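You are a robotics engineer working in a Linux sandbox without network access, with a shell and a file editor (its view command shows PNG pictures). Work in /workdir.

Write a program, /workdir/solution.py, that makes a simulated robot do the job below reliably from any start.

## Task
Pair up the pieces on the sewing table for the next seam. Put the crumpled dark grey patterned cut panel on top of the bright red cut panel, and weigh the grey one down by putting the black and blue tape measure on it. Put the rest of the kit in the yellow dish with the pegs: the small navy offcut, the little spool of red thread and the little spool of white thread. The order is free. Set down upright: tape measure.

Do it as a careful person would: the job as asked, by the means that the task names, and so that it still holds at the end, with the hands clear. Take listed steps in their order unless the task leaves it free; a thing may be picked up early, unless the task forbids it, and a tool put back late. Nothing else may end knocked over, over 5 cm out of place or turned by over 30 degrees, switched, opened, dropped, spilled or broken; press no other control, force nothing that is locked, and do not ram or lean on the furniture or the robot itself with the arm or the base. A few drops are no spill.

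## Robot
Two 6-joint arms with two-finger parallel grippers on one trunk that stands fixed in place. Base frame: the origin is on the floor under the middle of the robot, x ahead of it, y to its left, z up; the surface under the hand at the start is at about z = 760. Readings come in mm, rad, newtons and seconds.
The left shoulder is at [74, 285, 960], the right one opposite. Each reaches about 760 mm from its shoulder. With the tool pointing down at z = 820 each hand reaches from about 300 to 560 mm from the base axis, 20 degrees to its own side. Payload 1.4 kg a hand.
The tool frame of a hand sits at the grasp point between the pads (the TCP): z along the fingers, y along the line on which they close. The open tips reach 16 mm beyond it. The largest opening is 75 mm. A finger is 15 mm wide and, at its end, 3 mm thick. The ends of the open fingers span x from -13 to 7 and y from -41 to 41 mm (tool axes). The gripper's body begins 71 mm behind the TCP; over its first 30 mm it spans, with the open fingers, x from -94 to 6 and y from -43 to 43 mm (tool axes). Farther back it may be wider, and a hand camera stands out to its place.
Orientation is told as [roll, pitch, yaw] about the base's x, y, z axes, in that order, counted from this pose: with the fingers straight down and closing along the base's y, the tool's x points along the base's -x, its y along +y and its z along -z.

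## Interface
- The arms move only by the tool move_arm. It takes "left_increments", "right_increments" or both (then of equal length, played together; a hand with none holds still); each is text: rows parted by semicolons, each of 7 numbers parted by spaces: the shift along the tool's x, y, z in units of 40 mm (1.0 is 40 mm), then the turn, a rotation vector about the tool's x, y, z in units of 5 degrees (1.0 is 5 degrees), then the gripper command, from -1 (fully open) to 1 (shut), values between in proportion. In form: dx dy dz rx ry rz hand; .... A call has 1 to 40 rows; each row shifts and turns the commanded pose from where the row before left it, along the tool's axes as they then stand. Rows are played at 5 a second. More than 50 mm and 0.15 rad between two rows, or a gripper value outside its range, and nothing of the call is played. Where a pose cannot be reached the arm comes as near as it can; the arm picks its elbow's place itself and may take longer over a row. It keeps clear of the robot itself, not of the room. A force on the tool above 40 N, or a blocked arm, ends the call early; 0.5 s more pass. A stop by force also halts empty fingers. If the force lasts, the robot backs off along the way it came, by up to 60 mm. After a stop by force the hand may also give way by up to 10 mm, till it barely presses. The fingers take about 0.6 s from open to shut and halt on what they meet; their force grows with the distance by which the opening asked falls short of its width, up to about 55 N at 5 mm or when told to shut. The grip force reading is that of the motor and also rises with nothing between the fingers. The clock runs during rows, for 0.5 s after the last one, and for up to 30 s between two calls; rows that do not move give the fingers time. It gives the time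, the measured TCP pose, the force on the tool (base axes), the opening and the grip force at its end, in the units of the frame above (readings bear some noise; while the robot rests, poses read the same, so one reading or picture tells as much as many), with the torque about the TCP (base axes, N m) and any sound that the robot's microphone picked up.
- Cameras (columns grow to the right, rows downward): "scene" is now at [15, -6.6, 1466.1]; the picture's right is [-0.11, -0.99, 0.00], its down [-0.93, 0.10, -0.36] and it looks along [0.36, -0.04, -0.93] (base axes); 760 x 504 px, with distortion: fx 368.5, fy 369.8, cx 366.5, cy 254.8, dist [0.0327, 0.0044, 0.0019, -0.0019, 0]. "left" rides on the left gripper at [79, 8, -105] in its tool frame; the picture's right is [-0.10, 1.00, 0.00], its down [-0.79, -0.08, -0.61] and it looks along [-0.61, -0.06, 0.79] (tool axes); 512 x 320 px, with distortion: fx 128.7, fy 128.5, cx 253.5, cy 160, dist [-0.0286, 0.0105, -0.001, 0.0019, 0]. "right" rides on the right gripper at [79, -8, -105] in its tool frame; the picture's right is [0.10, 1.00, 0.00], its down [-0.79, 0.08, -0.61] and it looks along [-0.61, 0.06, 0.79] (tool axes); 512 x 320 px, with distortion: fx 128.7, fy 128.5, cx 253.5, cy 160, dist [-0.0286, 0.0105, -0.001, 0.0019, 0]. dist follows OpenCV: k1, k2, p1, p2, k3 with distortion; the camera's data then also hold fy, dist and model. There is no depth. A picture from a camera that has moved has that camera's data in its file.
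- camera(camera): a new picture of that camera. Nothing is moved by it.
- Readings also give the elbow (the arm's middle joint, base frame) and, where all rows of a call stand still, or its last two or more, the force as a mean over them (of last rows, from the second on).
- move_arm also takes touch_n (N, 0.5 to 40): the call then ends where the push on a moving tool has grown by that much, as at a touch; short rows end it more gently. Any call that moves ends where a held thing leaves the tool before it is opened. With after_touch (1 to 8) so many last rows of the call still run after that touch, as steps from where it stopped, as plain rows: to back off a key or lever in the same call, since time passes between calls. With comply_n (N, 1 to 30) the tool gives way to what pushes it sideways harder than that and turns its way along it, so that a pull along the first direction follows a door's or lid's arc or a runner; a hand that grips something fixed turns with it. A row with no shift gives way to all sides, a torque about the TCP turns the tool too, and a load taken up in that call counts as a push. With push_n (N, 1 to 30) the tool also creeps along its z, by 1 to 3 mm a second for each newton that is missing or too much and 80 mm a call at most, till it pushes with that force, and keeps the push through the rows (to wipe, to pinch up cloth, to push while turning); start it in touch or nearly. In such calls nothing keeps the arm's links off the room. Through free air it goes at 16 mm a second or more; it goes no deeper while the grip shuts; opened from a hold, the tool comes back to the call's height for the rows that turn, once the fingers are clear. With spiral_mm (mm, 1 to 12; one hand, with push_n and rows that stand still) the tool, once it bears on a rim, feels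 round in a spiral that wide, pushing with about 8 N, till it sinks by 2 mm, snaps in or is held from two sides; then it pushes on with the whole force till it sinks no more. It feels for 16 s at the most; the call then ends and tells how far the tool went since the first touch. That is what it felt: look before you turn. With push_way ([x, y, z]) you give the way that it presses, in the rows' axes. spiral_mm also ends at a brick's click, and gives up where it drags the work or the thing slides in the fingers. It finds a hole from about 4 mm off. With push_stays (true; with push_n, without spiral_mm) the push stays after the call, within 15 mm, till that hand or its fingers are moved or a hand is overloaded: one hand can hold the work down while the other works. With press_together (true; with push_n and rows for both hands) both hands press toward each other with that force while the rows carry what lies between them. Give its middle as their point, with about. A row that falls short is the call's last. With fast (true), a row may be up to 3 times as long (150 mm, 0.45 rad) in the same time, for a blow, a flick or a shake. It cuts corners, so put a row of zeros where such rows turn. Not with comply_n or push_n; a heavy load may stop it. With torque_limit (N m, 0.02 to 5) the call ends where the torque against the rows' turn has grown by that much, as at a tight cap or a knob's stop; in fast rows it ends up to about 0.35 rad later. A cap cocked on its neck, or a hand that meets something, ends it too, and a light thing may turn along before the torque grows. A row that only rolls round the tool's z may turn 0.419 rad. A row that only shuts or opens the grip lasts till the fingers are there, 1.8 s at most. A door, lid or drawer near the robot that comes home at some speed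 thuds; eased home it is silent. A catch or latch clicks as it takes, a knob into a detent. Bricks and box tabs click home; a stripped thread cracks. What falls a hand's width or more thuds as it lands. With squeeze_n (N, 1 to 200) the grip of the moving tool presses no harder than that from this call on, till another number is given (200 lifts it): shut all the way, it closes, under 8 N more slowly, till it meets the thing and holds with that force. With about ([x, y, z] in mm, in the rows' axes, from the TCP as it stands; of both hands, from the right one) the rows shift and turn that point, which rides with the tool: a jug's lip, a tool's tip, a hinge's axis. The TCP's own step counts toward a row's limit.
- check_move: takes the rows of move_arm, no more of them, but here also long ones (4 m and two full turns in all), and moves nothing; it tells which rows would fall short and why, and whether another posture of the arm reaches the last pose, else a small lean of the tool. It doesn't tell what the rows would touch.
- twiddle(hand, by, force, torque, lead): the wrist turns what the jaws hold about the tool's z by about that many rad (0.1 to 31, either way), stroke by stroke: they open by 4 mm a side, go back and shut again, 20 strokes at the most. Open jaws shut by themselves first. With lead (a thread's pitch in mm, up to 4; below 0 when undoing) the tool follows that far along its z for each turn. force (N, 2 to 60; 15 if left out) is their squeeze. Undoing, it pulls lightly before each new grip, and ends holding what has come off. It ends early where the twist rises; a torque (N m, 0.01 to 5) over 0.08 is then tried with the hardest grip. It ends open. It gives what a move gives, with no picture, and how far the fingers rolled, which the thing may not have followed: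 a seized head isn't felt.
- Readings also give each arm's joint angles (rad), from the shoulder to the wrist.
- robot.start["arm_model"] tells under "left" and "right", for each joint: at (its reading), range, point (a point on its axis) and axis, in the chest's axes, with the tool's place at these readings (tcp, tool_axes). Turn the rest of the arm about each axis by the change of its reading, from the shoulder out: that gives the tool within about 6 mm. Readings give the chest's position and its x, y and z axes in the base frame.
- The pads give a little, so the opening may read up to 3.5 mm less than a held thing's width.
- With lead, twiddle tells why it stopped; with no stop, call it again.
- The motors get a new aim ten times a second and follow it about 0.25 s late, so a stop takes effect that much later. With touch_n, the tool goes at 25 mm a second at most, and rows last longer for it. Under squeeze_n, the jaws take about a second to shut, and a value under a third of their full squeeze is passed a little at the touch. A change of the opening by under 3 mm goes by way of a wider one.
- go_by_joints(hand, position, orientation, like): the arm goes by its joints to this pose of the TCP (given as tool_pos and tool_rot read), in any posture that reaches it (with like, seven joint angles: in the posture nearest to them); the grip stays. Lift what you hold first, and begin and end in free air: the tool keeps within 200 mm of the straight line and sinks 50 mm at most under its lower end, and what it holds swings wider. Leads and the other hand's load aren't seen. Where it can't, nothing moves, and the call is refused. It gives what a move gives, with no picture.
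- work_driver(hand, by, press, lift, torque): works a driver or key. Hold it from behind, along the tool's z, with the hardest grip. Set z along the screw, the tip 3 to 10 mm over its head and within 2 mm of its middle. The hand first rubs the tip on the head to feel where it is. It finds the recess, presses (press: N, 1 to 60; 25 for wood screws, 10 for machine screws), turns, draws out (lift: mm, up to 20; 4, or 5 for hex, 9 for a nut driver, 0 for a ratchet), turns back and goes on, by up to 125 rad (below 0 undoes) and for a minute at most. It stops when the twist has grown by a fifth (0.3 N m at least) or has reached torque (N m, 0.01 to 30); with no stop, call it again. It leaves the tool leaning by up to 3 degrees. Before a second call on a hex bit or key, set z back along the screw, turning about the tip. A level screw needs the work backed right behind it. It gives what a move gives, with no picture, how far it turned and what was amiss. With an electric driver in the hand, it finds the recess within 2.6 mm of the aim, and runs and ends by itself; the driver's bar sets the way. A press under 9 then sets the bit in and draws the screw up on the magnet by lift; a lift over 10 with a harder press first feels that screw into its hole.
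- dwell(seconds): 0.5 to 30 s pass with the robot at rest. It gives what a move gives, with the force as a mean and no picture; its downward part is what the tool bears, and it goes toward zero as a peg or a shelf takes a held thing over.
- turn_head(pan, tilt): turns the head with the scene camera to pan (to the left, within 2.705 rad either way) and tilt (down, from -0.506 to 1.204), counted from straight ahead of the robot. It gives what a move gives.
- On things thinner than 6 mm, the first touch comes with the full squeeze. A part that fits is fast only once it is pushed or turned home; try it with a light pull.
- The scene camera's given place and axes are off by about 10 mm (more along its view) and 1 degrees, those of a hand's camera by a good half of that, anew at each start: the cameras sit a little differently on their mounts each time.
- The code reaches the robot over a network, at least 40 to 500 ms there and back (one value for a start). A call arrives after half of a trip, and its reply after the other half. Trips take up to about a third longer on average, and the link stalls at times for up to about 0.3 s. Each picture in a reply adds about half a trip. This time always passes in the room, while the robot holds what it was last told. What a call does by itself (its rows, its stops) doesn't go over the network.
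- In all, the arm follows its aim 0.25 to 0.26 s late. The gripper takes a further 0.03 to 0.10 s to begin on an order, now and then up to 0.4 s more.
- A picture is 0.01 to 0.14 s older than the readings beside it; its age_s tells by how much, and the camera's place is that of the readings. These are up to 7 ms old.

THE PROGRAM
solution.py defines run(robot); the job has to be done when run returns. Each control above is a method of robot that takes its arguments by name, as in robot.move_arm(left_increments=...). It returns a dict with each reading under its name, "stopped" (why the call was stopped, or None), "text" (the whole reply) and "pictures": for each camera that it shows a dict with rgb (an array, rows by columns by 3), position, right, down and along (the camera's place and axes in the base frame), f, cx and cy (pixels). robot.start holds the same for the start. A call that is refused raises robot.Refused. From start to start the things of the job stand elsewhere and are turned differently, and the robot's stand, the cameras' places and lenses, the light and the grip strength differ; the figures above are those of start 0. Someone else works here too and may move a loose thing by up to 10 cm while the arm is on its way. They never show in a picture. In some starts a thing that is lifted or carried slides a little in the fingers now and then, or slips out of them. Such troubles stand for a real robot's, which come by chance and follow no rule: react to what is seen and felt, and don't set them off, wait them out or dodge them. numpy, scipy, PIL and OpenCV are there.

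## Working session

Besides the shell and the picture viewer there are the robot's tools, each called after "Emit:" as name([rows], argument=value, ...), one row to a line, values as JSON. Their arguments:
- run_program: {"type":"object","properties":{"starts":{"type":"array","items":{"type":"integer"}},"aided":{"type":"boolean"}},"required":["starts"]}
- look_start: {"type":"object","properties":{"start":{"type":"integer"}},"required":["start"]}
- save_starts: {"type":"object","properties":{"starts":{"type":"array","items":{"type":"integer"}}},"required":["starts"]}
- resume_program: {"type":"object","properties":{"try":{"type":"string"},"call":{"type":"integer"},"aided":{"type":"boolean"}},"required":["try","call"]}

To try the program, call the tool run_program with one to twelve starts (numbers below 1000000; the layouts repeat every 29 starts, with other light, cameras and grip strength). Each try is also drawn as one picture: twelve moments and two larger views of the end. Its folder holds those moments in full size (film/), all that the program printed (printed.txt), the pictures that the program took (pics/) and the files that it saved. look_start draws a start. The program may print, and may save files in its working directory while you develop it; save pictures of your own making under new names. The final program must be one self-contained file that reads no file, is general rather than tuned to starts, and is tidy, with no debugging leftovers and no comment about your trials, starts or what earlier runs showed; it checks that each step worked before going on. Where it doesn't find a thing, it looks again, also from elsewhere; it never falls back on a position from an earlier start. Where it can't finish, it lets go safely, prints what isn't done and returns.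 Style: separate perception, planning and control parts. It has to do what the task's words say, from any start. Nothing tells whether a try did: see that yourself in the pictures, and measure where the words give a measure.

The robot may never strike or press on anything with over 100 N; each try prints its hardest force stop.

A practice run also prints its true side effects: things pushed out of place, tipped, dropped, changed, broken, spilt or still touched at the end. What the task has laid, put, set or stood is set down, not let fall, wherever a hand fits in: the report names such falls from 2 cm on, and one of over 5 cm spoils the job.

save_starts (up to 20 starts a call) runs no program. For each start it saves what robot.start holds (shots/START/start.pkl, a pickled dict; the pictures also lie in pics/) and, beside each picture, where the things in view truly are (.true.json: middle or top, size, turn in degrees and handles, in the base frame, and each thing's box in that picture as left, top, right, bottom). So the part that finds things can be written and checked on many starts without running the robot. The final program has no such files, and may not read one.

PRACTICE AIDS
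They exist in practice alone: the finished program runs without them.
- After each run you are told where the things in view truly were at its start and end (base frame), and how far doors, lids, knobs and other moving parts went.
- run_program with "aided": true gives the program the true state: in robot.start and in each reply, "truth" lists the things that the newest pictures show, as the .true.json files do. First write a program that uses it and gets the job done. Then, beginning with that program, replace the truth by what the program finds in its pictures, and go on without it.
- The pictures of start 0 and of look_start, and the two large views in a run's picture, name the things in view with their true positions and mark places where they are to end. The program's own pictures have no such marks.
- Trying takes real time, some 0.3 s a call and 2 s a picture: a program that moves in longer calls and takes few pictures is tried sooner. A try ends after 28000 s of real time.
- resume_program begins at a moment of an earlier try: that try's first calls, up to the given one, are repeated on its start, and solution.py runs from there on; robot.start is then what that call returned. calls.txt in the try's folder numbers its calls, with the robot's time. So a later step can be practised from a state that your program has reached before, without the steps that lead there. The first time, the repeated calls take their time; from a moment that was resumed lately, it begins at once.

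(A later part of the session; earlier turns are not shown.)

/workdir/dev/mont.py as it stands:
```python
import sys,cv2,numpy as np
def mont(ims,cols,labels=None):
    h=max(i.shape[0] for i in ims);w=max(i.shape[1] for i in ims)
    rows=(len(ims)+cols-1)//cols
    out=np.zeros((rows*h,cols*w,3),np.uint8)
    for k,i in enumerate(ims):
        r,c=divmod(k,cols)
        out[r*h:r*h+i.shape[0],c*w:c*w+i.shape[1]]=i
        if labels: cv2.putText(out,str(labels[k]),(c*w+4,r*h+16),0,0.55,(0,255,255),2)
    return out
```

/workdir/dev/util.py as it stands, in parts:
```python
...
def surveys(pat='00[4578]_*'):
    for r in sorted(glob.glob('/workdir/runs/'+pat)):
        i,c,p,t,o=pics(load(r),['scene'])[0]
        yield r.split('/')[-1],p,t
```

View /workdir/view/a.png

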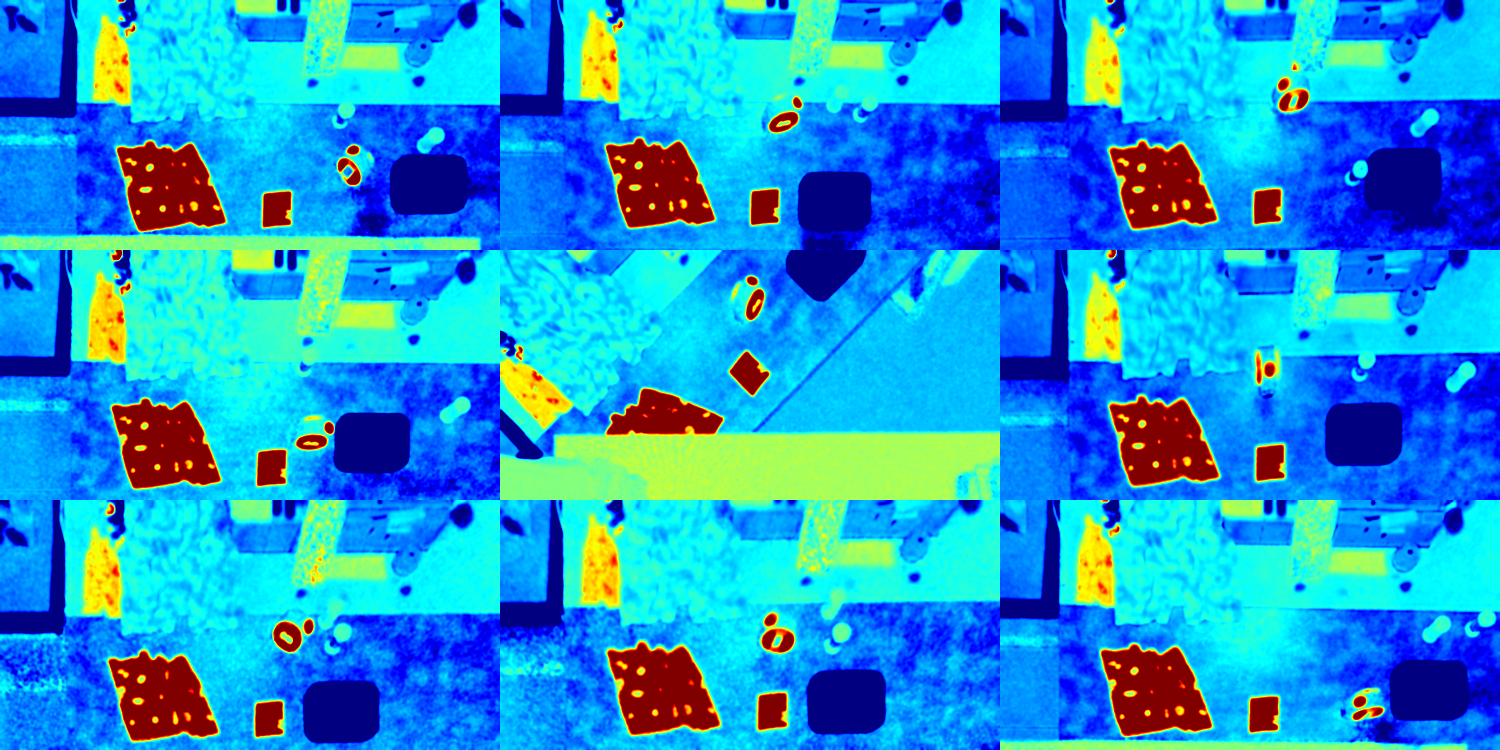

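View /workdir/view/b.png

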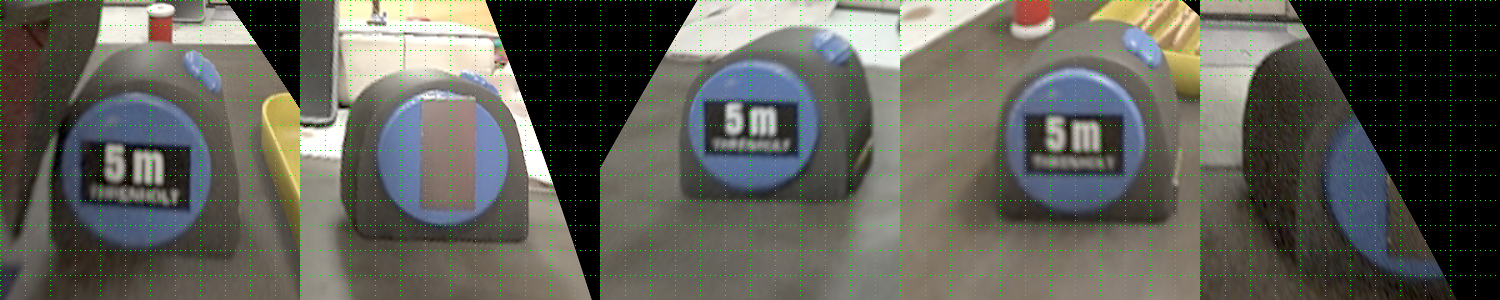

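```bash
cd /workdir && ls -la src dev runs && cat src/a_common.py
```

```text
dev:
total 64
drwxr-xr-x 2 agent agent  4096 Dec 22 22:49 .
drwxr-xr-x 9 agent agent  4096 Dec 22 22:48 ..
-rw-r--r-- 1 agent agent 11153 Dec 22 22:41 S.py
-rw-r--r-- 1 agent agent  3209 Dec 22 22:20 base.py
-rw-r--r-- 1 agent agent   999 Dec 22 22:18 e1.py
-rw-r--r-- 1 agent agent  1258 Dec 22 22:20 e2.py
-rw-r--r-- 1 agent agent  2229 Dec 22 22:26 e3.py
-rw-r--r-- 1 agent agent  1665 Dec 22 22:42 e4.py
-rw-r--r-- 1 agent agent  3142 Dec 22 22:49 e5.py
-rw-r--r-- 1 agent agent  1087 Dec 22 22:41 layouts.py
-rw-r--r-- 1 agent agent   644 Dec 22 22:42 log.py
-rw-r--r-- 1 agent agent   416 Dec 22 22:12 mont.py
-rw-r--r-- 1 agent agent   781 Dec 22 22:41 truth.py
-rw-r--r-- 1 agent agent  3009 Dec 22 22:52 util.py

runs:
total 60
drwxr-xr-x 15 agent agent 4096 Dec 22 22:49 .
drwxr-xr-x  9 agent agent 4096 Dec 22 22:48 ..
drwxr-xr-x  3 agent agent 4096 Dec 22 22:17 003_start17
drwxr-xr-x  4 agent agent 4096 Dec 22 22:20 004_start0
drwxr-xr-x  4 agent agent 4096 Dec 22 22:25 005_start1
drwxr-xr-x  4 agent agent 4096 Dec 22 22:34 006_start1
drwxr-xr-x  4 agent agent 4096 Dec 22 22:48 007_start13
drwxr-xr-x  4 agent agent 4096 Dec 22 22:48 007_start2
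drwxr-xr-x  4 agent agent 4096 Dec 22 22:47 007_start21
drwxr-xr-x  4 agent agent 4096 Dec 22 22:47 007_start5
drwxr-xr-x  4 agent agent 4096 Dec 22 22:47 007_start8
drwxr-xr-x  4 agent agent 4096 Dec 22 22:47 007_start9
drwxr-xr-x  4 agent agent 4096 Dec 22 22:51 008_start3
drwxr-xr-x  4 agent agent 4096 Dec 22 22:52 008_start4
drwxr-xr-x  4 agent agent 4096 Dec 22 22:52 008_start6

src:
total 28
drwxr-xr-x 2 agent agent 4096 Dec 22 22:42 .
drwxr-xr-x 9 agent agent 4096 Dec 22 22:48 ..
-rw-r--r-- 1 agent agent 3102 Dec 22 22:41 a_common.py
-rw-r--r-- 1 agent agent 8239 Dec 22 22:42 c_plan.py
-rw-r--r-- 1 agent agent 4095 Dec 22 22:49 d_control.py
"""Pair up two cut panels under a tape measure and tidy the rest of the kit into the peg dish.

Parts: shared geometry, perception, planning, control and the job itself.
Lengths are in mm and angles in degrees, in the robot's base frame, unless said otherwise.
A pose of a hand is an array [x, y, z, yaw, lean, roll]: yaw is the way the hand faces (from its
camera to its fingers), lean tips the fingers that way and roll tips them to the side.
"""
import itertools
from dataclasses import dataclass, field, replace

import cv2
import numpy as np
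from scipy import ndimage, optimize
from scipy.spatial.transform import Rotation

# ======================================================================================
# Shared geometry
# ======================================================================================

TABLE_Z = 760.0
FULL_OPENING = 75.0
TIP_REACH = 16.0
UP = np.array([0.0, 0.0, 1.0])
FINGERS_DOWN = np.diag([-1.0, 1.0, -1.0])
SIDE = {"left": 1, "right": -1}

TAPE_SIZE = (72.0, 32.0, 67.0)
SPOOL_SIZE = (28.0, 28.0, 43.0)
DISH_SIZE = (130.0, 100.0, 25.0)


def wrap(angle, period=360.0):
    return (angle + period / 2) % period - period / 2


def heading(yaw):
    """The level unit vector that points along yaw."""
    yaw = np.radians(yaw)
    return np.stack([np.cos(yaw), np.sin(yaw), 0 * yaw], -1)


def bearing(vector):
    return np.degrees(np.arctan2(vector[..., 1], vector[..., 0]))


def unit(vector):
    return vector / np.maximum(np.linalg.norm(vector, axis=-1, keepdims=True), 1e-9)


def tool_axes(pose):
    """The tool's axes, as columns, at one pose or many."""
    angles = np.asarray(pose)[..., [3, 5, 4]] * [1, 1, -1]
    turn = Rotation.from_euler("ZXY", angles.reshape(-1, 3), degrees=True).as_matrix()
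    return (turn @ FINGERS_DOWN).reshape(angles.shape + (3,))


def pose_of(position, axes, near_yaw):
    yaw, roll, pitch = Rotation.from_matrix(axes @ FINGERS_DOWN).as_euler("ZXY", degrees=True)
    return np.array([*position, near_yaw + wrap(yaw - near_yaw), -pitch, roll])


def shifted(pose, offset):
    moved = np.array(pose, float)
    moved[..., :3] += offset
    return moved


@dataclass
class Thing:
    """A thing on the table, as the upright box around it; yaw is the way of its first size."""
    name: str
    centre: np.ndarray
    size: tuple
    yaw: float = 0.0
    upright: bool = True

    @property
    def top(self):
        return self.centre[2] + self.size[2] / 2

    def local(self, points):
        axes = np.array([heading(self.yaw), heading(self.yaw + 90), UP])
        return (points - self.centre) @ axes.T

    def distance(self, points):
        """The distance of points from the box, below zero inside it."""
        excess = np.abs(self.local(points)) - np.array(self.size) / 2
        return np.linalg.norm(np.maximum(excess, 0), axis=-1) + np.minimum(excess.max(-1), 0)


@dataclass
class Seam:
    """The line on which the dark front board meets the pale top that bears the machine."""
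    normal: np.ndarray
    offset: float

    def depth(self, points):
        return points @ self.normal - self.offset
```

```bash
cd /workdir && cat src/c_plan.py src/d_control.py
```

```text
# ======================================================================================
# Planning
# ======================================================================================

MOUNT = Thing("robot's mounting plate", np.array([0.0, 0.0, 880.0]), (320.0, 800.0, 30.0))
MACHINE_FRONT = 85.0     # free depth behind the seam, at any height
CLUTTER_FRONT = 45.0     # free depth behind the seam, close to the table
CLUTTER_HEIGHT = 50.0
OWN_SPACE = 395.0        # the radius that a folded arm sweeps
HOVER = 90.0
TRAVEL_Z = TABLE_Z + 135.0


class Kinematics:
    """Closed-form inverse kinematics of one arm, with the sizes from the robot's own model."""

    JOINT_MARGIN = 0.07
    LEAST_BEND = 0.36

    def __init__(self, start, hand):
        model = start["arm_model"][hand]
        point = np.array(model["point"]) + start["chest position"]
        axis, angle = np.array(model["axis"]), np.array(model["at"])
        wrist = point[5] + axis[5] * ((point[4] - point[5]) @ axis[5])
        upper, fore = point[3] - point[1], point[4] - point[3]
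        self.hand = hand
        self.base = np.array([*point[0, :2], point[1, 2]])
        self.shoulder = np.linalg.norm(point[1] - self.base)
        self.upper, self.fore = np.linalg.norm(upper), np.linalg.norm(fore)
        self.neck = np.linalg.norm(wrist - point[4])
        self.wrist = (wrist - model["tcp"] - start["chest position"]) @ np.array(model["tool_axes"])
        self.straight_elbow = angle[3] - np.arccos(unit(upper) @ unit(fore))
        self.limits = np.array(model["range"])[[0, 1, 3, 4, 5, 6]]

    def azimuth(self, position):
        return bearing(position[..., :3] - self.base)

    def solve(self, poses):
        """Whether each pose is reached, and points on the wrist, whose motor juts out ahead."""
        axes = tool_axes(poses)
        wrist = poses[..., :3] + axes @ self.wrist
        azimuth = self.azimuth(wrist)
        out, across = heading(azimuth), heading(azimuth + 90)
        sideways = (axes[..., 2] * across).sum(-1)
        neck = unit(axes[..., 2] - sideways[..., None] * across)
        ahead = np.cross(neck, across)
        knuckle = wrist - self.neck * neck
        radius = ((knuckle - self.base) * out).sum(-1) - self.shoulder
        height = knuckle[..., 2] - self.base[2]
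        cosine = (radius**2 + height**2 - self.upper**2 - self.fore**2) / (2 * self.upper * self.fore)
        bend = np.arccos(np.clip(cosine, -1, 1))
        lift = np.arctan2(radius, height) - np.arctan2(
            self.fore * np.sin(bend), self.upper + self.fore * np.cos(bend))
        elbow = bend + self.straight_elbow
        pitch = np.pi - np.arctan2((neck * out).sum(-1), -neck[..., 2]) - lift - elbow
        spin = np.arctan2(-(axes[..., 1] * ahead).sum(-1), -(axes[..., 0] * ahead).sum(-1))
        side = SIDE[self.hand]
        joints = np.stack([-side * np.radians(azimuth), lift, elbow, pitch,
                           np.pi / 2 + side * np.arcsin(sideways), side * spin], -1)
        slack = np.minimum(joints - self.limits[:, 0], self.limits[:, 1] - joints).min(-1)
        reached = (slack > self.JOINT_MARGIN) & (bend > self.LEAST_BEND)
        outline = [wrist + reach * ahead + 33 * way
                   for reach in (50, 100) for way in (neck, -neck, across, -across)]
        return reached, np.stack(outline + [knuckle + 45 * ahead], -2), joints

    def folded(self, azimuth, radius=240.0):
        """A pose high over the table and close to the arm's base."""
        position = self.base + radius * heading(azimuth)
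        return np.array([*position[:2], TABLE_Z + 215, azimuth, 0, 0])

    @property
    def parked(self):
        return self.folded(80.0 * SIDE[self.hand])


def finger_points(opening):
    return np.array([[x, side * (opening / 2 + thickness), z]
                     for z, back, full in ((16, -13, 3), (0, -25, 7), (-20, -42, 11), (-45, -65, 16))
                     for x in np.linspace(7, back, 3) for side in (-1, 1) for thickness in (0, full)])


def body_points(opening):
    """Points on the gripper's body and on its camera."""
    half = max(45, opening / 2 + 21)
    body = itertools.product((6, -27, -60, -94), np.linspace(-half, half, 5), (-71, -101))
    motor = itertools.product((-9, -79), (-30, 30), (-135, -170, -200))
    camera = itertools.product((72, 102), (-22, 0, 22), (-100, -130))
    return np.array([*body, *motor, *camera, (35, 0, -130), (10, 0, -145)])


def placed(points, poses):
    """Tool points in the base frame, for one pose or many."""
    return poses[..., None, :3] + points @ np.swapaxes(tool_axes(poses), -1, -2)


def backed_off(poses, rise):
    """Poses raised by rise, half way between straight up and back along the fingers."""
    way = UP - tool_axes(poses)[..., 2]
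    return shifted(poses, rise * way / way[..., 2:])


def line(start, end, step=25.0, turn=6.0):
    """Poses evenly spaced from start (left out) to end."""
    change = end - start
    count = max(1, np.linalg.norm(change[:3]) / step, np.abs(change[3:]).sum() / turn)
    return start + np.linspace(0, 1, int(np.ceil(count)) + 1)[1:, None] * change


@dataclass
class Space:
    """What an arm has to keep clear of. Without a seam the machine is taken to be far off."""
    arm: Kinematics
    things: list
    seam: Seam = None

    def risk(self, poses, opening, load=None):
        """Zero for roomy poses, growing as gaps get narrow, infinite for impossible ones."""
        reached, wrist, _ = self.arm.solve(poses)
        fingers = placed(finger_points(opening), poses)
        if load is not None:
            fingers = np.concatenate([fingers, poses[..., None, :3] + load], -2)
        body = placed(body_points(opening), poses)
        whole = np.concatenate([fingers, body, wrist], -2)
        gaps = [(MOUNT.distance(whole), 8, 25), (body[..., 2] - TABLE_Z, 10, 30)]
        for thing in self.things:
            gaps += [(thing.distance(fingers), -2, 12), (thing.distance(body), 4, 25)]
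        if self.seam:
            far = np.linalg.norm((whole - self.arm.base)[..., :2], axis=-1) > OWN_SPACE
            depth = np.where(far, self.seam.depth(whole), -np.inf)
            height = whole[..., 2] - TABLE_Z
            gaps += [(MACHINE_FRONT - depth, 0, 45),
                     (np.maximum(CLUTTER_FRONT - depth, height - CLUTTER_HEIGHT), -25, 15)]
        risk = np.where(reached, 0.0, np.inf)
        for gap, least, roomy in gaps:
            narrow = np.maximum(roomy - gap.min(-1), 0) / (roomy - least)
            risk = risk + np.where(narrow > 1, np.inf, 10 * narrow**2)
        return risk

    def approach_risk(self, poses, opening, rise=HOVER):
        """The worst risk on the way down to each pose, with some reach to spare for corrections."""
        risk = np.max([self.risk(backed_off(poses, h), opening) for h in np.linspace(0, rise, 5)], 0)
        outward = heading(self.arm.azimuth(poses))
        for spare, h in itertools.product((10, 25), (0, rise)):
            risk = risk + 2.0 * ~self.arm.solve(shifted(backed_off(poses, h), spare * outward))[0]
        return risk

    def route(self, start, goal, opening, load=None):
        """The waypoints of a short and roomy way to goal, or None."""
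        first, last = self.arm.azimuth(start), self.arm.azimuth(goal)
        stops = 2 + int(abs(last - first) // 30)
        arcs = [[self.arm.folded(a, r) for a in np.linspace(first, last, stops)] for r in (240, 300)]
        middle = (start + goal) / 2
        inward = -heading(self.arm.azimuth(middle))
        ways = [[]] + [[shifted(middle, a * UP + b * inward)] for a in (0, 40, 90) for b in (-50, 0, 60)]
        ways += [arc[a:len(arc) - b] for arc in arcs for a in (0, 1) for b in (0, 1)]
        best, best_cost = None, np.inf
        for way in ways:
            corners = [start, *way, goal]
            poses = np.concatenate([line(a, b) for a, b in zip(corners, corners[1:])])
            cost = self.risk(poses, opening, load).sum() + 0.3 * len(poses)
            if cost < best_cost:
                best, best_cost = corners[1:], cost
        return best


def pose_grid(position, yaws, leans, rolls=(0,)):
    return np.array([[*position, *angles] for angles in itertools.product(yaws, leans, rolls)], float)


# ======================================================================================
# Control
# ======================================================================================


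class StepFailed(Exception):
    """A step did not work out; the job looks again before it goes on."""


class Link:
    """The robot, with its latest readings."""

    def __init__(self, robot):
        self.robot = robot
        self.readings = robot.start

    def move(self, rows, **options):
        """Plays rows of equal number, given for each hand."""
        texts = {f"{hand}_increments": "; ".join(" ".join(f"{v:.5f}" for v in row) for row in part)
                 for hand, part in rows.items()}
        self.readings = self.robot.move_arm(**texts, **options)

    def picture(self, camera):
        return self.robot.camera(camera=camera)["pictures"][camera]


class Arm:
    """Moves one hand, and keeps track of the pose that it was last told."""

    MOST_ROWS = 40

    def __init__(self, link, hand):
        self.link, self.hand = link, hand
        self.kinematics = Kinematics(link.readings, hand)
        self.command = self.pose
        self.opening = FULL_OPENING

    def reading(self, name):
        return np.array(self.link.readings[f"{self.hand}_{name}"])

    @property
    def pose(self):
        position = self.reading("tool_pos")
        axes = Rotation.from_euler("xyz", self.reading("tool_rot")).as_matrix() @ FINGERS_DOWN
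        return pose_of(position, axes, self.kinematics.azimuth(position))

    @property
    def width(self):
        return float(self.reading("gripper_width"))

    def row(self, start, end):
        axes = tool_axes(start)
        turn = Rotation.from_matrix(axes.T @ tool_axes(end)).as_rotvec(degrees=True)
        return [*((end - start)[:3] @ axes / 40), *(turn / 5), 1 - 2 * self.opening / FULL_OPENING]

    def play(self, poses, **options):
        for first in range(0, len(poses), self.MOST_ROWS):
            part = [self.command, *poses[first:first + self.MOST_ROWS]]
            self.link.move({self.hand: [self.row(a, b) for a, b in zip(part, part[1:])]}, **options)
            reply = self.link.readings
            if reply["stopped"] or "short by" in reply["text"]:
                self.command = self.pose
                raise StepFailed(reply["stopped"] or f"the {self.hand} arm fell short")
            self.command = np.array(part[-1], float)

    def move(self, *waypoints, speed=150.0, **options):
        """Goes through the waypoints at speed (mm a second)."""
        corners = [self.command, *waypoints]
        self.play(np.concatenate([line(a, b, speed / 5, 7.5) for a, b in zip(corners, corners[1:])]),
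                  **options)

    def settle(self, target, speed=75.0, tolerance=2.5):
        """Goes to target and makes up for the lag of the soft joints."""
        self.move(target, speed=speed)
        for _ in range(2):
            miss = (target - self.pose)[:3]
            if np.linalg.norm(miss) < tolerance or np.linalg.norm(miss) > 25:
                break
            aim = shifted(self.command, 0.9 * miss)
            if not self.kinematics.solve(aim)[0]:
                break
            self.move(aim, speed=speed)

    def touch_down(self, lowest, step=4.0):
        """Lowers the hand in small steps; tells whether it stopped following above lowest."""
        for _ in range(int((self.pose[2] - lowest) / step) + 4):
            height = self.pose[2]
            if height < lowest:
                break
            self.move(shifted(self.command, -step * UP))
            if height - self.pose[2] < 0.4 * step:
                return True
        return False

    def grip(self, opening, **options):
        self.opening = opening
        self.play([self.command], **options)

    def park(self):
        """Draws the hand in, high over the table, and swings it out of the head camera's view."""
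        kinematics = self.kinematics
        first = kinematics.azimuth(self.command)
        self.move(*map(kinematics.folded, np.linspace(first, kinematics.parked[3], 5)), speed=200)
```

```bash
cd /workdir && cat dev/util.py dev/truth.py dev/layouts.py dev/log.py dev/e5.py
```

```text
import sys,cv2,pickle,glob,json,numpy as np
sys.path.insert(0,'/workdir/dev');sys.path.insert(0,'/workdir')
from mont import mont
from scipy.spatial.transform import Rotation as Rot
np.set_printoptions(precision=1,suppress=True,linewidth=170)
def load(run):
    if isinstance(run,int): run=glob.glob(f'/workdir/runs/{run:03d}_*')[0]
    return pickle.load(open(run+'/log.pkl','rb'))
def pics(log,cam=None):
    out=[];last=None
    for i,(n,k,o) in enumerate(log):
        if 'left_tool_pos' in o: last=o
        for c,p in o.get('pictures',{}).items():
            if n!='start' and (cam is None or c in cam): out.append((i,c,p,o.get('truth'),last))
    return out
def bgr(p,s=1): 
    i=np.ascontiguousarray(p['rgb'][...,::-1])
    return cv2.resize(i,None,fx=s,fy=s,interpolation=cv2.INTER_CUBIC) if s!=1 else i
def proj(p,P):
    P=np.asarray(P,float);R=np.array([p['right'],p['down'],p['along']]);q=(P-p['position'])@R.T
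    x=q[...,0]/q[...,2];y=q[...,1]/q[...,2];k1,k2,p1,p2,k3=p['dist'];r=x*x+y*y;d=1+k1*r+k2*r*r
    return np.stack([p['f']*(x*d+2*p1*x*y+p2*(r+2*x*x))+p['cx'],p['fy']*(y*d+p1*(r+2*y*y)+2*p2*x*y)+p['cy']],-1)
def top(p,z=760,xr=(850,100),yr=(700,-750),res=1.):
    X,Y=np.meshgrid(np.arange(xr[0],xr[1],-res),np.arange(yr[0],yr[1],-res),indexing='ij')
    u=proj(p,np.stack([X,Y,X*0+z],-1)).astype(np.float32)
    return cv2.remap(bgr(p),u[...,0],u[...,1],cv2.INTER_CUBIC)
def overlay(p,truth,s=2):
    im=bgr(p,s)
    def pl(P,col=(0,255,0)):
        P=np.array(P,float)
        if (((P-p['position'])@p['along'])<20).any(): return
        u=(proj(p,P)+.5)*s-.5
        if np.abs(u).max()<5000: cv2.polylines(im,[np.int32(u*16)],True,col,1,cv2.LINE_AA,4)
    for t in truth:
        if 'own_corners' in t: pl(t['own_corners'])
        elif 'size' in t and t['tilt']<15:
            a,b,h=np.array(t['size'])/2;R=Rot.from_euler('z',t['yaw'],degrees=True).as_matrix()
            pts=[[a*np.cos(x),a*np.sin(x),h] for x in np.linspace(0,6.28,16)] if 'spool' in t['name'] else [[a,b,h],[-a,b,h],[-a,-b,h],[a,-b,h]]
            pl(np.array(pts)@R.T+t['centre'])
            if 'tape' in t['name'] or 'spool' in t['name']: pl((np.array(pts)*[1,1,-1])@R.T+t['centre'],(255,255,0))
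    return im
def crop(p,c,half=(110,80),s=3):
    u=proj(p,c);x=int(np.clip(u[0]-half[0],0,p['rgb'].shape[1]-2*half[0]));y=int(np.clip(u[1]-half[1],0,p['rgb'].shape[0]-2*half[1]))
    return cv2.resize(bgr(p)[y:y+2*half[1],x:x+2*half[0]],None,fx=s,fy=s,interpolation=cv2.INTER_CUBIC)
def sheet(run,c,sel=None,cols=4,name='a'):
    P=pics(load(run));
    if sel is not None: P=[P[i] for i in sel] if not isinstance(sel,slice) else P[sel]
    cv2.imwrite(f'/workdir/view/{name}.png',mont([crop(p,c,(95,80),2) if k=='scene' else cv2.resize(bgr(p)[:230,118:391],(380,320),interpolation=cv2.INTER_CUBIC) for i,k,p,*_ in P],cols,[x[0] for x in P]))
def surveys(pat='00[4578]_*'):
    for r in sorted(glob.glob('/workdir/runs/'+pat)):
        i,c,p,t,o=pics(load(r),['scene'])[0]
        yield r.split('/')[-1],p,t
def from_truth(L,Thing,Seam,heading):
    out={};k=0
    for t in L:
        n=t['name'];c=np.array(t['centre'])
        if n=='peg dish': out['dish']=Thing('dish',c,tuple(t['size']),t['yaw']); ty=t['yaw']+90
        if n=='tape measure': out['tape']=Thing('tape',c,tuple(t['size']),t['yaw'])
        if n=='thread spool': nm=['red spool','white spool'][k];k+=1; out[nm]=Thing(nm,c,tuple(t['size']),0)
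    ty=round(ty/45)*45
    for t in L:
        n=t['name'];c=np.array(t['centre'])
        if n=='navy offcut': out['offcut']=Thing('offcut',c,(70,58,5),ty)
        if n=='red cut panel': out['red']=Thing('red',c+[0,0,5],(170,170,30),ty); rc=c
    out['grey']=Thing('grey',rc+250*heading(ty)+101*heading(ty+90),(160,90,26),ty)
    return out,Seam(heading(ty),rc@heading(ty)+173)
import json,pickle
import numpy as np
def layout(i,S):
    T={}
    for c in ['scene','left','right']:
        for t in json.load(open(f'/workdir/shots/{i}/pics/000_{c}.true.json'))['things']:
            T[(t['name'],tuple(t['centre']))]=t
    return from_truth(list(T.values()),S.Thing,S.Seam,S.heading)
def from_truth(L,Thing,Seam,heading):
    out={};k=0
    for t in L:
        n=t['name'];c=np.array(t['centre'])
        if n=='peg dish': out['dish']=Thing('dish',c,tuple(t['size']),t['yaw']); ty=t['yaw']+90
        if n=='tape measure': out['tape']=Thing('tape',c,tuple(t['size']),t['yaw'])
        if n=='thread spool': nm=['red spool','white spool'][k];k+=1; out[nm]=Thing(nm,c,tuple(t['size']),0)
    ty=round(ty/45)*45
    for t in L:
        n=t['name'];c=np.array(t['centre'])
        if n=='navy offcut': out['offcut']=Thing('offcut',c,(70,58,5),ty)
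        if n=='red cut panel': out['red']=Thing('red',c+[0,0,5],(170,170,30),ty); rc=c
    out['grey']=Thing('grey',rc+250*heading(ty)+101*heading(ty+90),(160,90,26),ty)
    return out,Seam(heading(ty),rc@heading(ty)+173)


import pickle as _pickle, time as _time, traceback as _tb
np.set_printoptions(precision=1,suppress=True,linewidth=160)
class _Log:
    def __init__(s,robot): s.r=robot; s.start=robot.start; s.log=[('start',{},robot.start)]
    def __getattr__(s,n):
        f=getattr(s.r,n)
        if n=='Refused': return f
        def g(**k):
            o=f(**k); s.log.append((n,k,o)); return o
        return g
    def save(s): _pickle.dump([(n,k,dict(o)) for n,k,o in s.log],open('log.pkl','wb'))
_run=run
def run(robot):
    global LOG
    LOG=r=_Log(robot); t0=_time.time()
    try: _run(r)
    finally: r.save(); print('real',round(_time.time()-t0))
def run(robot):
    link=Link(robot); A={h:Arm(link,h) for h in SIDE}
    op=Arm.play
    def play(s,poses,**k):
        try: op(s,poses,**k)
        finally:
            with open('trace.txt','a') as f: print(len(robot.log)-1,s.hand[0],s.command,(s.pose-s.command)[:3],s.reading('wrist_force'),s.width,s.reading('gripper_force'),file=f)
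    Arm.play=play
    for a in A.values(): a.park()
    robot.turn_head(pan=0,tilt=1.05)
    o=robot.camera(camera='scene'); T,seam=from_truth(o['truth'],Thing,Seam,heading)
    def snap(h,tag,show=()):
        o=robot.camera(camera=h); robot.log[-1][1]['tag']=tag
        with open('trace.txt','a') as f:
            for t in o['truth']:
                if any(s in t['name'] for s in show): print('   T',tag,t['name'],t['centre'],t.get('own_corners',''),t.get('top_z',''),t.get('tilt',''),t.get('yaw',''),file=f)
    a=A['right'];K=a.kinematics;D=T['dish']
    def plan(c,leans,skip,w,yaws=None):
        sp=Space(K,[t for m,t in T.items() if m not in skip],seam);az=K.azimuth(c)
        G=pose_grid(c,az+np.arange(-90,91,15) if yaws is None else az+wrap(np.array(yaws)-az),leans)
        r=sp.approach_risk(G,w,70);cost=r+abs(G[:,3]-az)/60+abs(G[:,4]-5)/15
        return G[cost.argmin()],sp
    for n,off in (('offcut',(-20,0)),('red spool',(25,13)),('white spool',(-5,-13))):
      try:
        spot=D.centre+off[0]*heading(D.yaw)+off[1]*heading(D.yaw+90)
        if n=='offcut':
            g,sp=plan(np.array([*T[n].centre[:2],776]),range(0,40,5),[n],45,T[n].yaw+np.arange(4)*90)
            a.opening=42
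            a.move(*sp.route(a.command,backed_off(g,70),45),speed=200)
            a.settle(shifted(g,10*UP));snap('right','offcut 10')
            a.touch_down(765,5);a.move(shifted(a.command,-8*UP))
            a.grip(0,squeeze_n=200);snap('right','pinch',['navy'])
            a.move(shifted(g,60*UP),speed=75);snap('right','offcut held',['navy'])
            q,sp=plan(np.array([*spot[:2],799]),range(0,40,5),[n,'dish'],45,D.yaw+90+np.arange(2)*180)
            a.move(*sp.route(a.command,shifted(q,45*UP),45));snap('right','dish offcut')
            a.settle(q);snap('right','low',['navy'])
            a.grip(35);a.move(shifted(q,70*UP),speed=75);snap('right','placed',['navy','peg'])
        else:
            g,sp=plan(np.array([*T[n].centre[:2],790]),range(0,50,5),[n],60)
            a.opening=60
            a.move(*sp.route(a.command,backed_off(g,70),60),speed=200)
            a.settle(g);a.grip(0,squeeze_n=25);z=a.pose[2]
            a.move(backed_off(g,70),speed=75);snap('right',n+' held',['spool'])
            q,sp=plan(np.array([*spot[:2],z+14]),[g[4]],[n,'dish'],45)
            a.move(*sp.route(a.command,shifted(q,50*UP),45));snap('right','dish spool',['spool'])
            a.settle(shifted(q,7*UP));a.touch_down(q[2]-6,3);snap('right','low',['spool'])
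            a.grip(42);a.move(backed_off(q,70),speed=75);snap('right','placed',['spool','peg'])
            T[n]=replace(T[n],centre=spot+[0,0,23])
      except StepFailed as e: print('FAIL',n,e,link.readings['text'][-500:]); a.move(backed_off(a.command,80))
    a.park();snap('scene','end',['spool','navy','peg'])
```

View /workdir/start0/pics/000_scene.png

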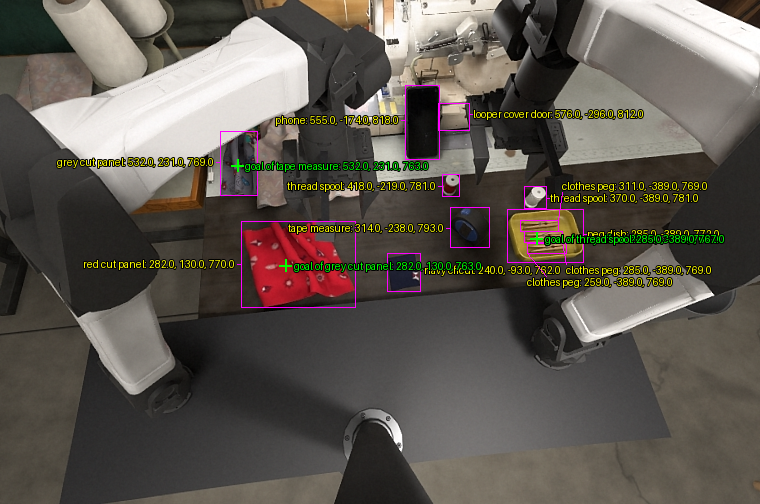

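```bash
cd /workdir && cat dev/mont.py && python -c "
from dev.util import *
S=list(surveys())
print([s[0] for s in S])
cv2.imwrite('view/a.png',mont([bgr(p) for n,p,t in S[2:8]],2,[s[0] for s in S[2:8]]))
for t in S[2][2]: print(t)
"
```

```text
import sys,cv2,numpy as np
def mont(ims,cols,labels=None):
    h=max(i.shape[0] for i in ims);w=max(i.shape[1] for i in ims)
    rows=(len(ims)+cols-1)//cols
    out=np.zeros((rows*h,cols*w,3),np.uint8)
    for k,i in enumerate(ims):
        r,c=divmod(k,cols)
        out[r*h:r*h+i.shape[0],c*w:c*w+i.shape[1]]=i
        if labels: cv2.putText(out,str(labels[k]),(c*w+4,r*h+16),0,0.55,(0,255,255),2)
    return out
['004_start0', '005_start1', '007_start13', '007_start2', '007_start21', '007_start5', '007_start8', '007_start9', '008_start3', '008_start4', '008_start6']
{'name': 'grey cut panel', 'centre': [582.0, 181.0, 769.0], 'corners': [[665.0, 215.0, 761.0], [505.0, 232.0, 760.0], [500.0, 130.0, 760.0], [653.0, 134.0, 760.0]], 'top_z': 787.0, 'own_corners': [[505.0, 232.0, 760.0], [500.0, 130.0, 760.0], [653.0, 134.0, 760.0], [665.0, 215.0, 761.0]], 'lies_open': 0.59}
{'name': 'red cut panel', 'centre': [332.0, 80.0, 770.0], 'corners': [[423.0, 29.0, 761.0], [409.0, 181.0, 764.0], [244.0, 133.0, 771.0], [263.0, -43.0, 760.0]], 'top_z': 794.0, 'own_corners': [[247.0, 133.0, 760.0], [263.0, -43.0, 760.0], [423.0, 29.0, 761.0], [416.0, 162.0, 760.0]], 'lies_open': 0.55}
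{'name': 'tape measure', 'centre': [498.0, -187.0, 793.0], 'size': [72.0, 32.0, 67.0], 'yaw': 97.0, 'tilt': 1, 'foot_top_z': [760.0, 827.0]}
{'name': 'navy offcut', 'centre': [290.0, -143.0, 762.0], 'corners': [[327.0, -173.0, 760.0], [321.0, -115.0, 767.0], [252.0, -114.0, 760.0], [258.0, -173.0, 762.0]], 'top_z': 767.0, 'own_corners': [[252.0, -114.0, 760.0], [258.0, -173.0, 762.0], [327.0, -173.0, 760.0], [321.0, -115.0, 767.0]], 'lies_open': 1.0}
{'name': 'peg dish', 'centre': [335.0, -412.0, 772.0], 'size': [130.0, 100.0, 25.0], 'yaw': -90.0, 'tilt': 0, 'foot_top_z': [760.0, 785.0]}
{'name': 'thread spool', 'centre': [345.0, -318.0, 781.0], 'size': [28.0, 28.0, 43.0], 'yaw': 103.0, 'tilt': 0, 'foot_top_z': [760.0, 803.0]}
{'name': 'thread spool', 'centre': [443.0, -453.0, 781.0], 'size': [28.0, 28.0, 43.0], 'yaw': 138.0, 'tilt': 0, 'foot_top_z': [760.0, 803.0]}
{'name': 'clothes peg', 'centre': [309.0, -412.0, 769.0], 'size': [72.0, 12.0, 10.0], 'yaw': -90.0, 'tilt': 0, 'foot_top_z': [764.0, 774.0]}
{'name': 'clothes peg', 'centre': [335.0, -412.0, 769.0], 'size': [72.0, 12.0, 10.0], 'yaw': -90.0, 'tilt': 0, 'foot_top_z': [764.0, 774.0]}
{'name': 'clothes peg', 'centre': [361.0, -412.0, 769.0], 'size': [72.0, 12.0, 10.0], 'yaw': -90.0, 'tilt': 0, 'foot_top_z': [764.0, 774.0]}
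{'name': 'motor switch', 'centre': [205.0, -682.0, 670.0], 'handles': [[198.0, -682.0, 667.0]], 'moves': 'turns', 'axis': [0.0, 1.0, 0.0], 'pivot': [218.0, -682.0, 675.0], 'now': -0.0, 'shut_open': [0.0, 44.0]}
{'name': 'lamp switch', 'centre': [205.0, -738.0, 680.0], 'handles': [[198.0, -738.0, 683.0]], 'moves': 'turns', 'axis': [0.0, 1.0, 0.0], 'pivot': [218.0, -738.0, 675.0], 'now': 44.0, 'shut_open': [0.0, 44.0]}
```

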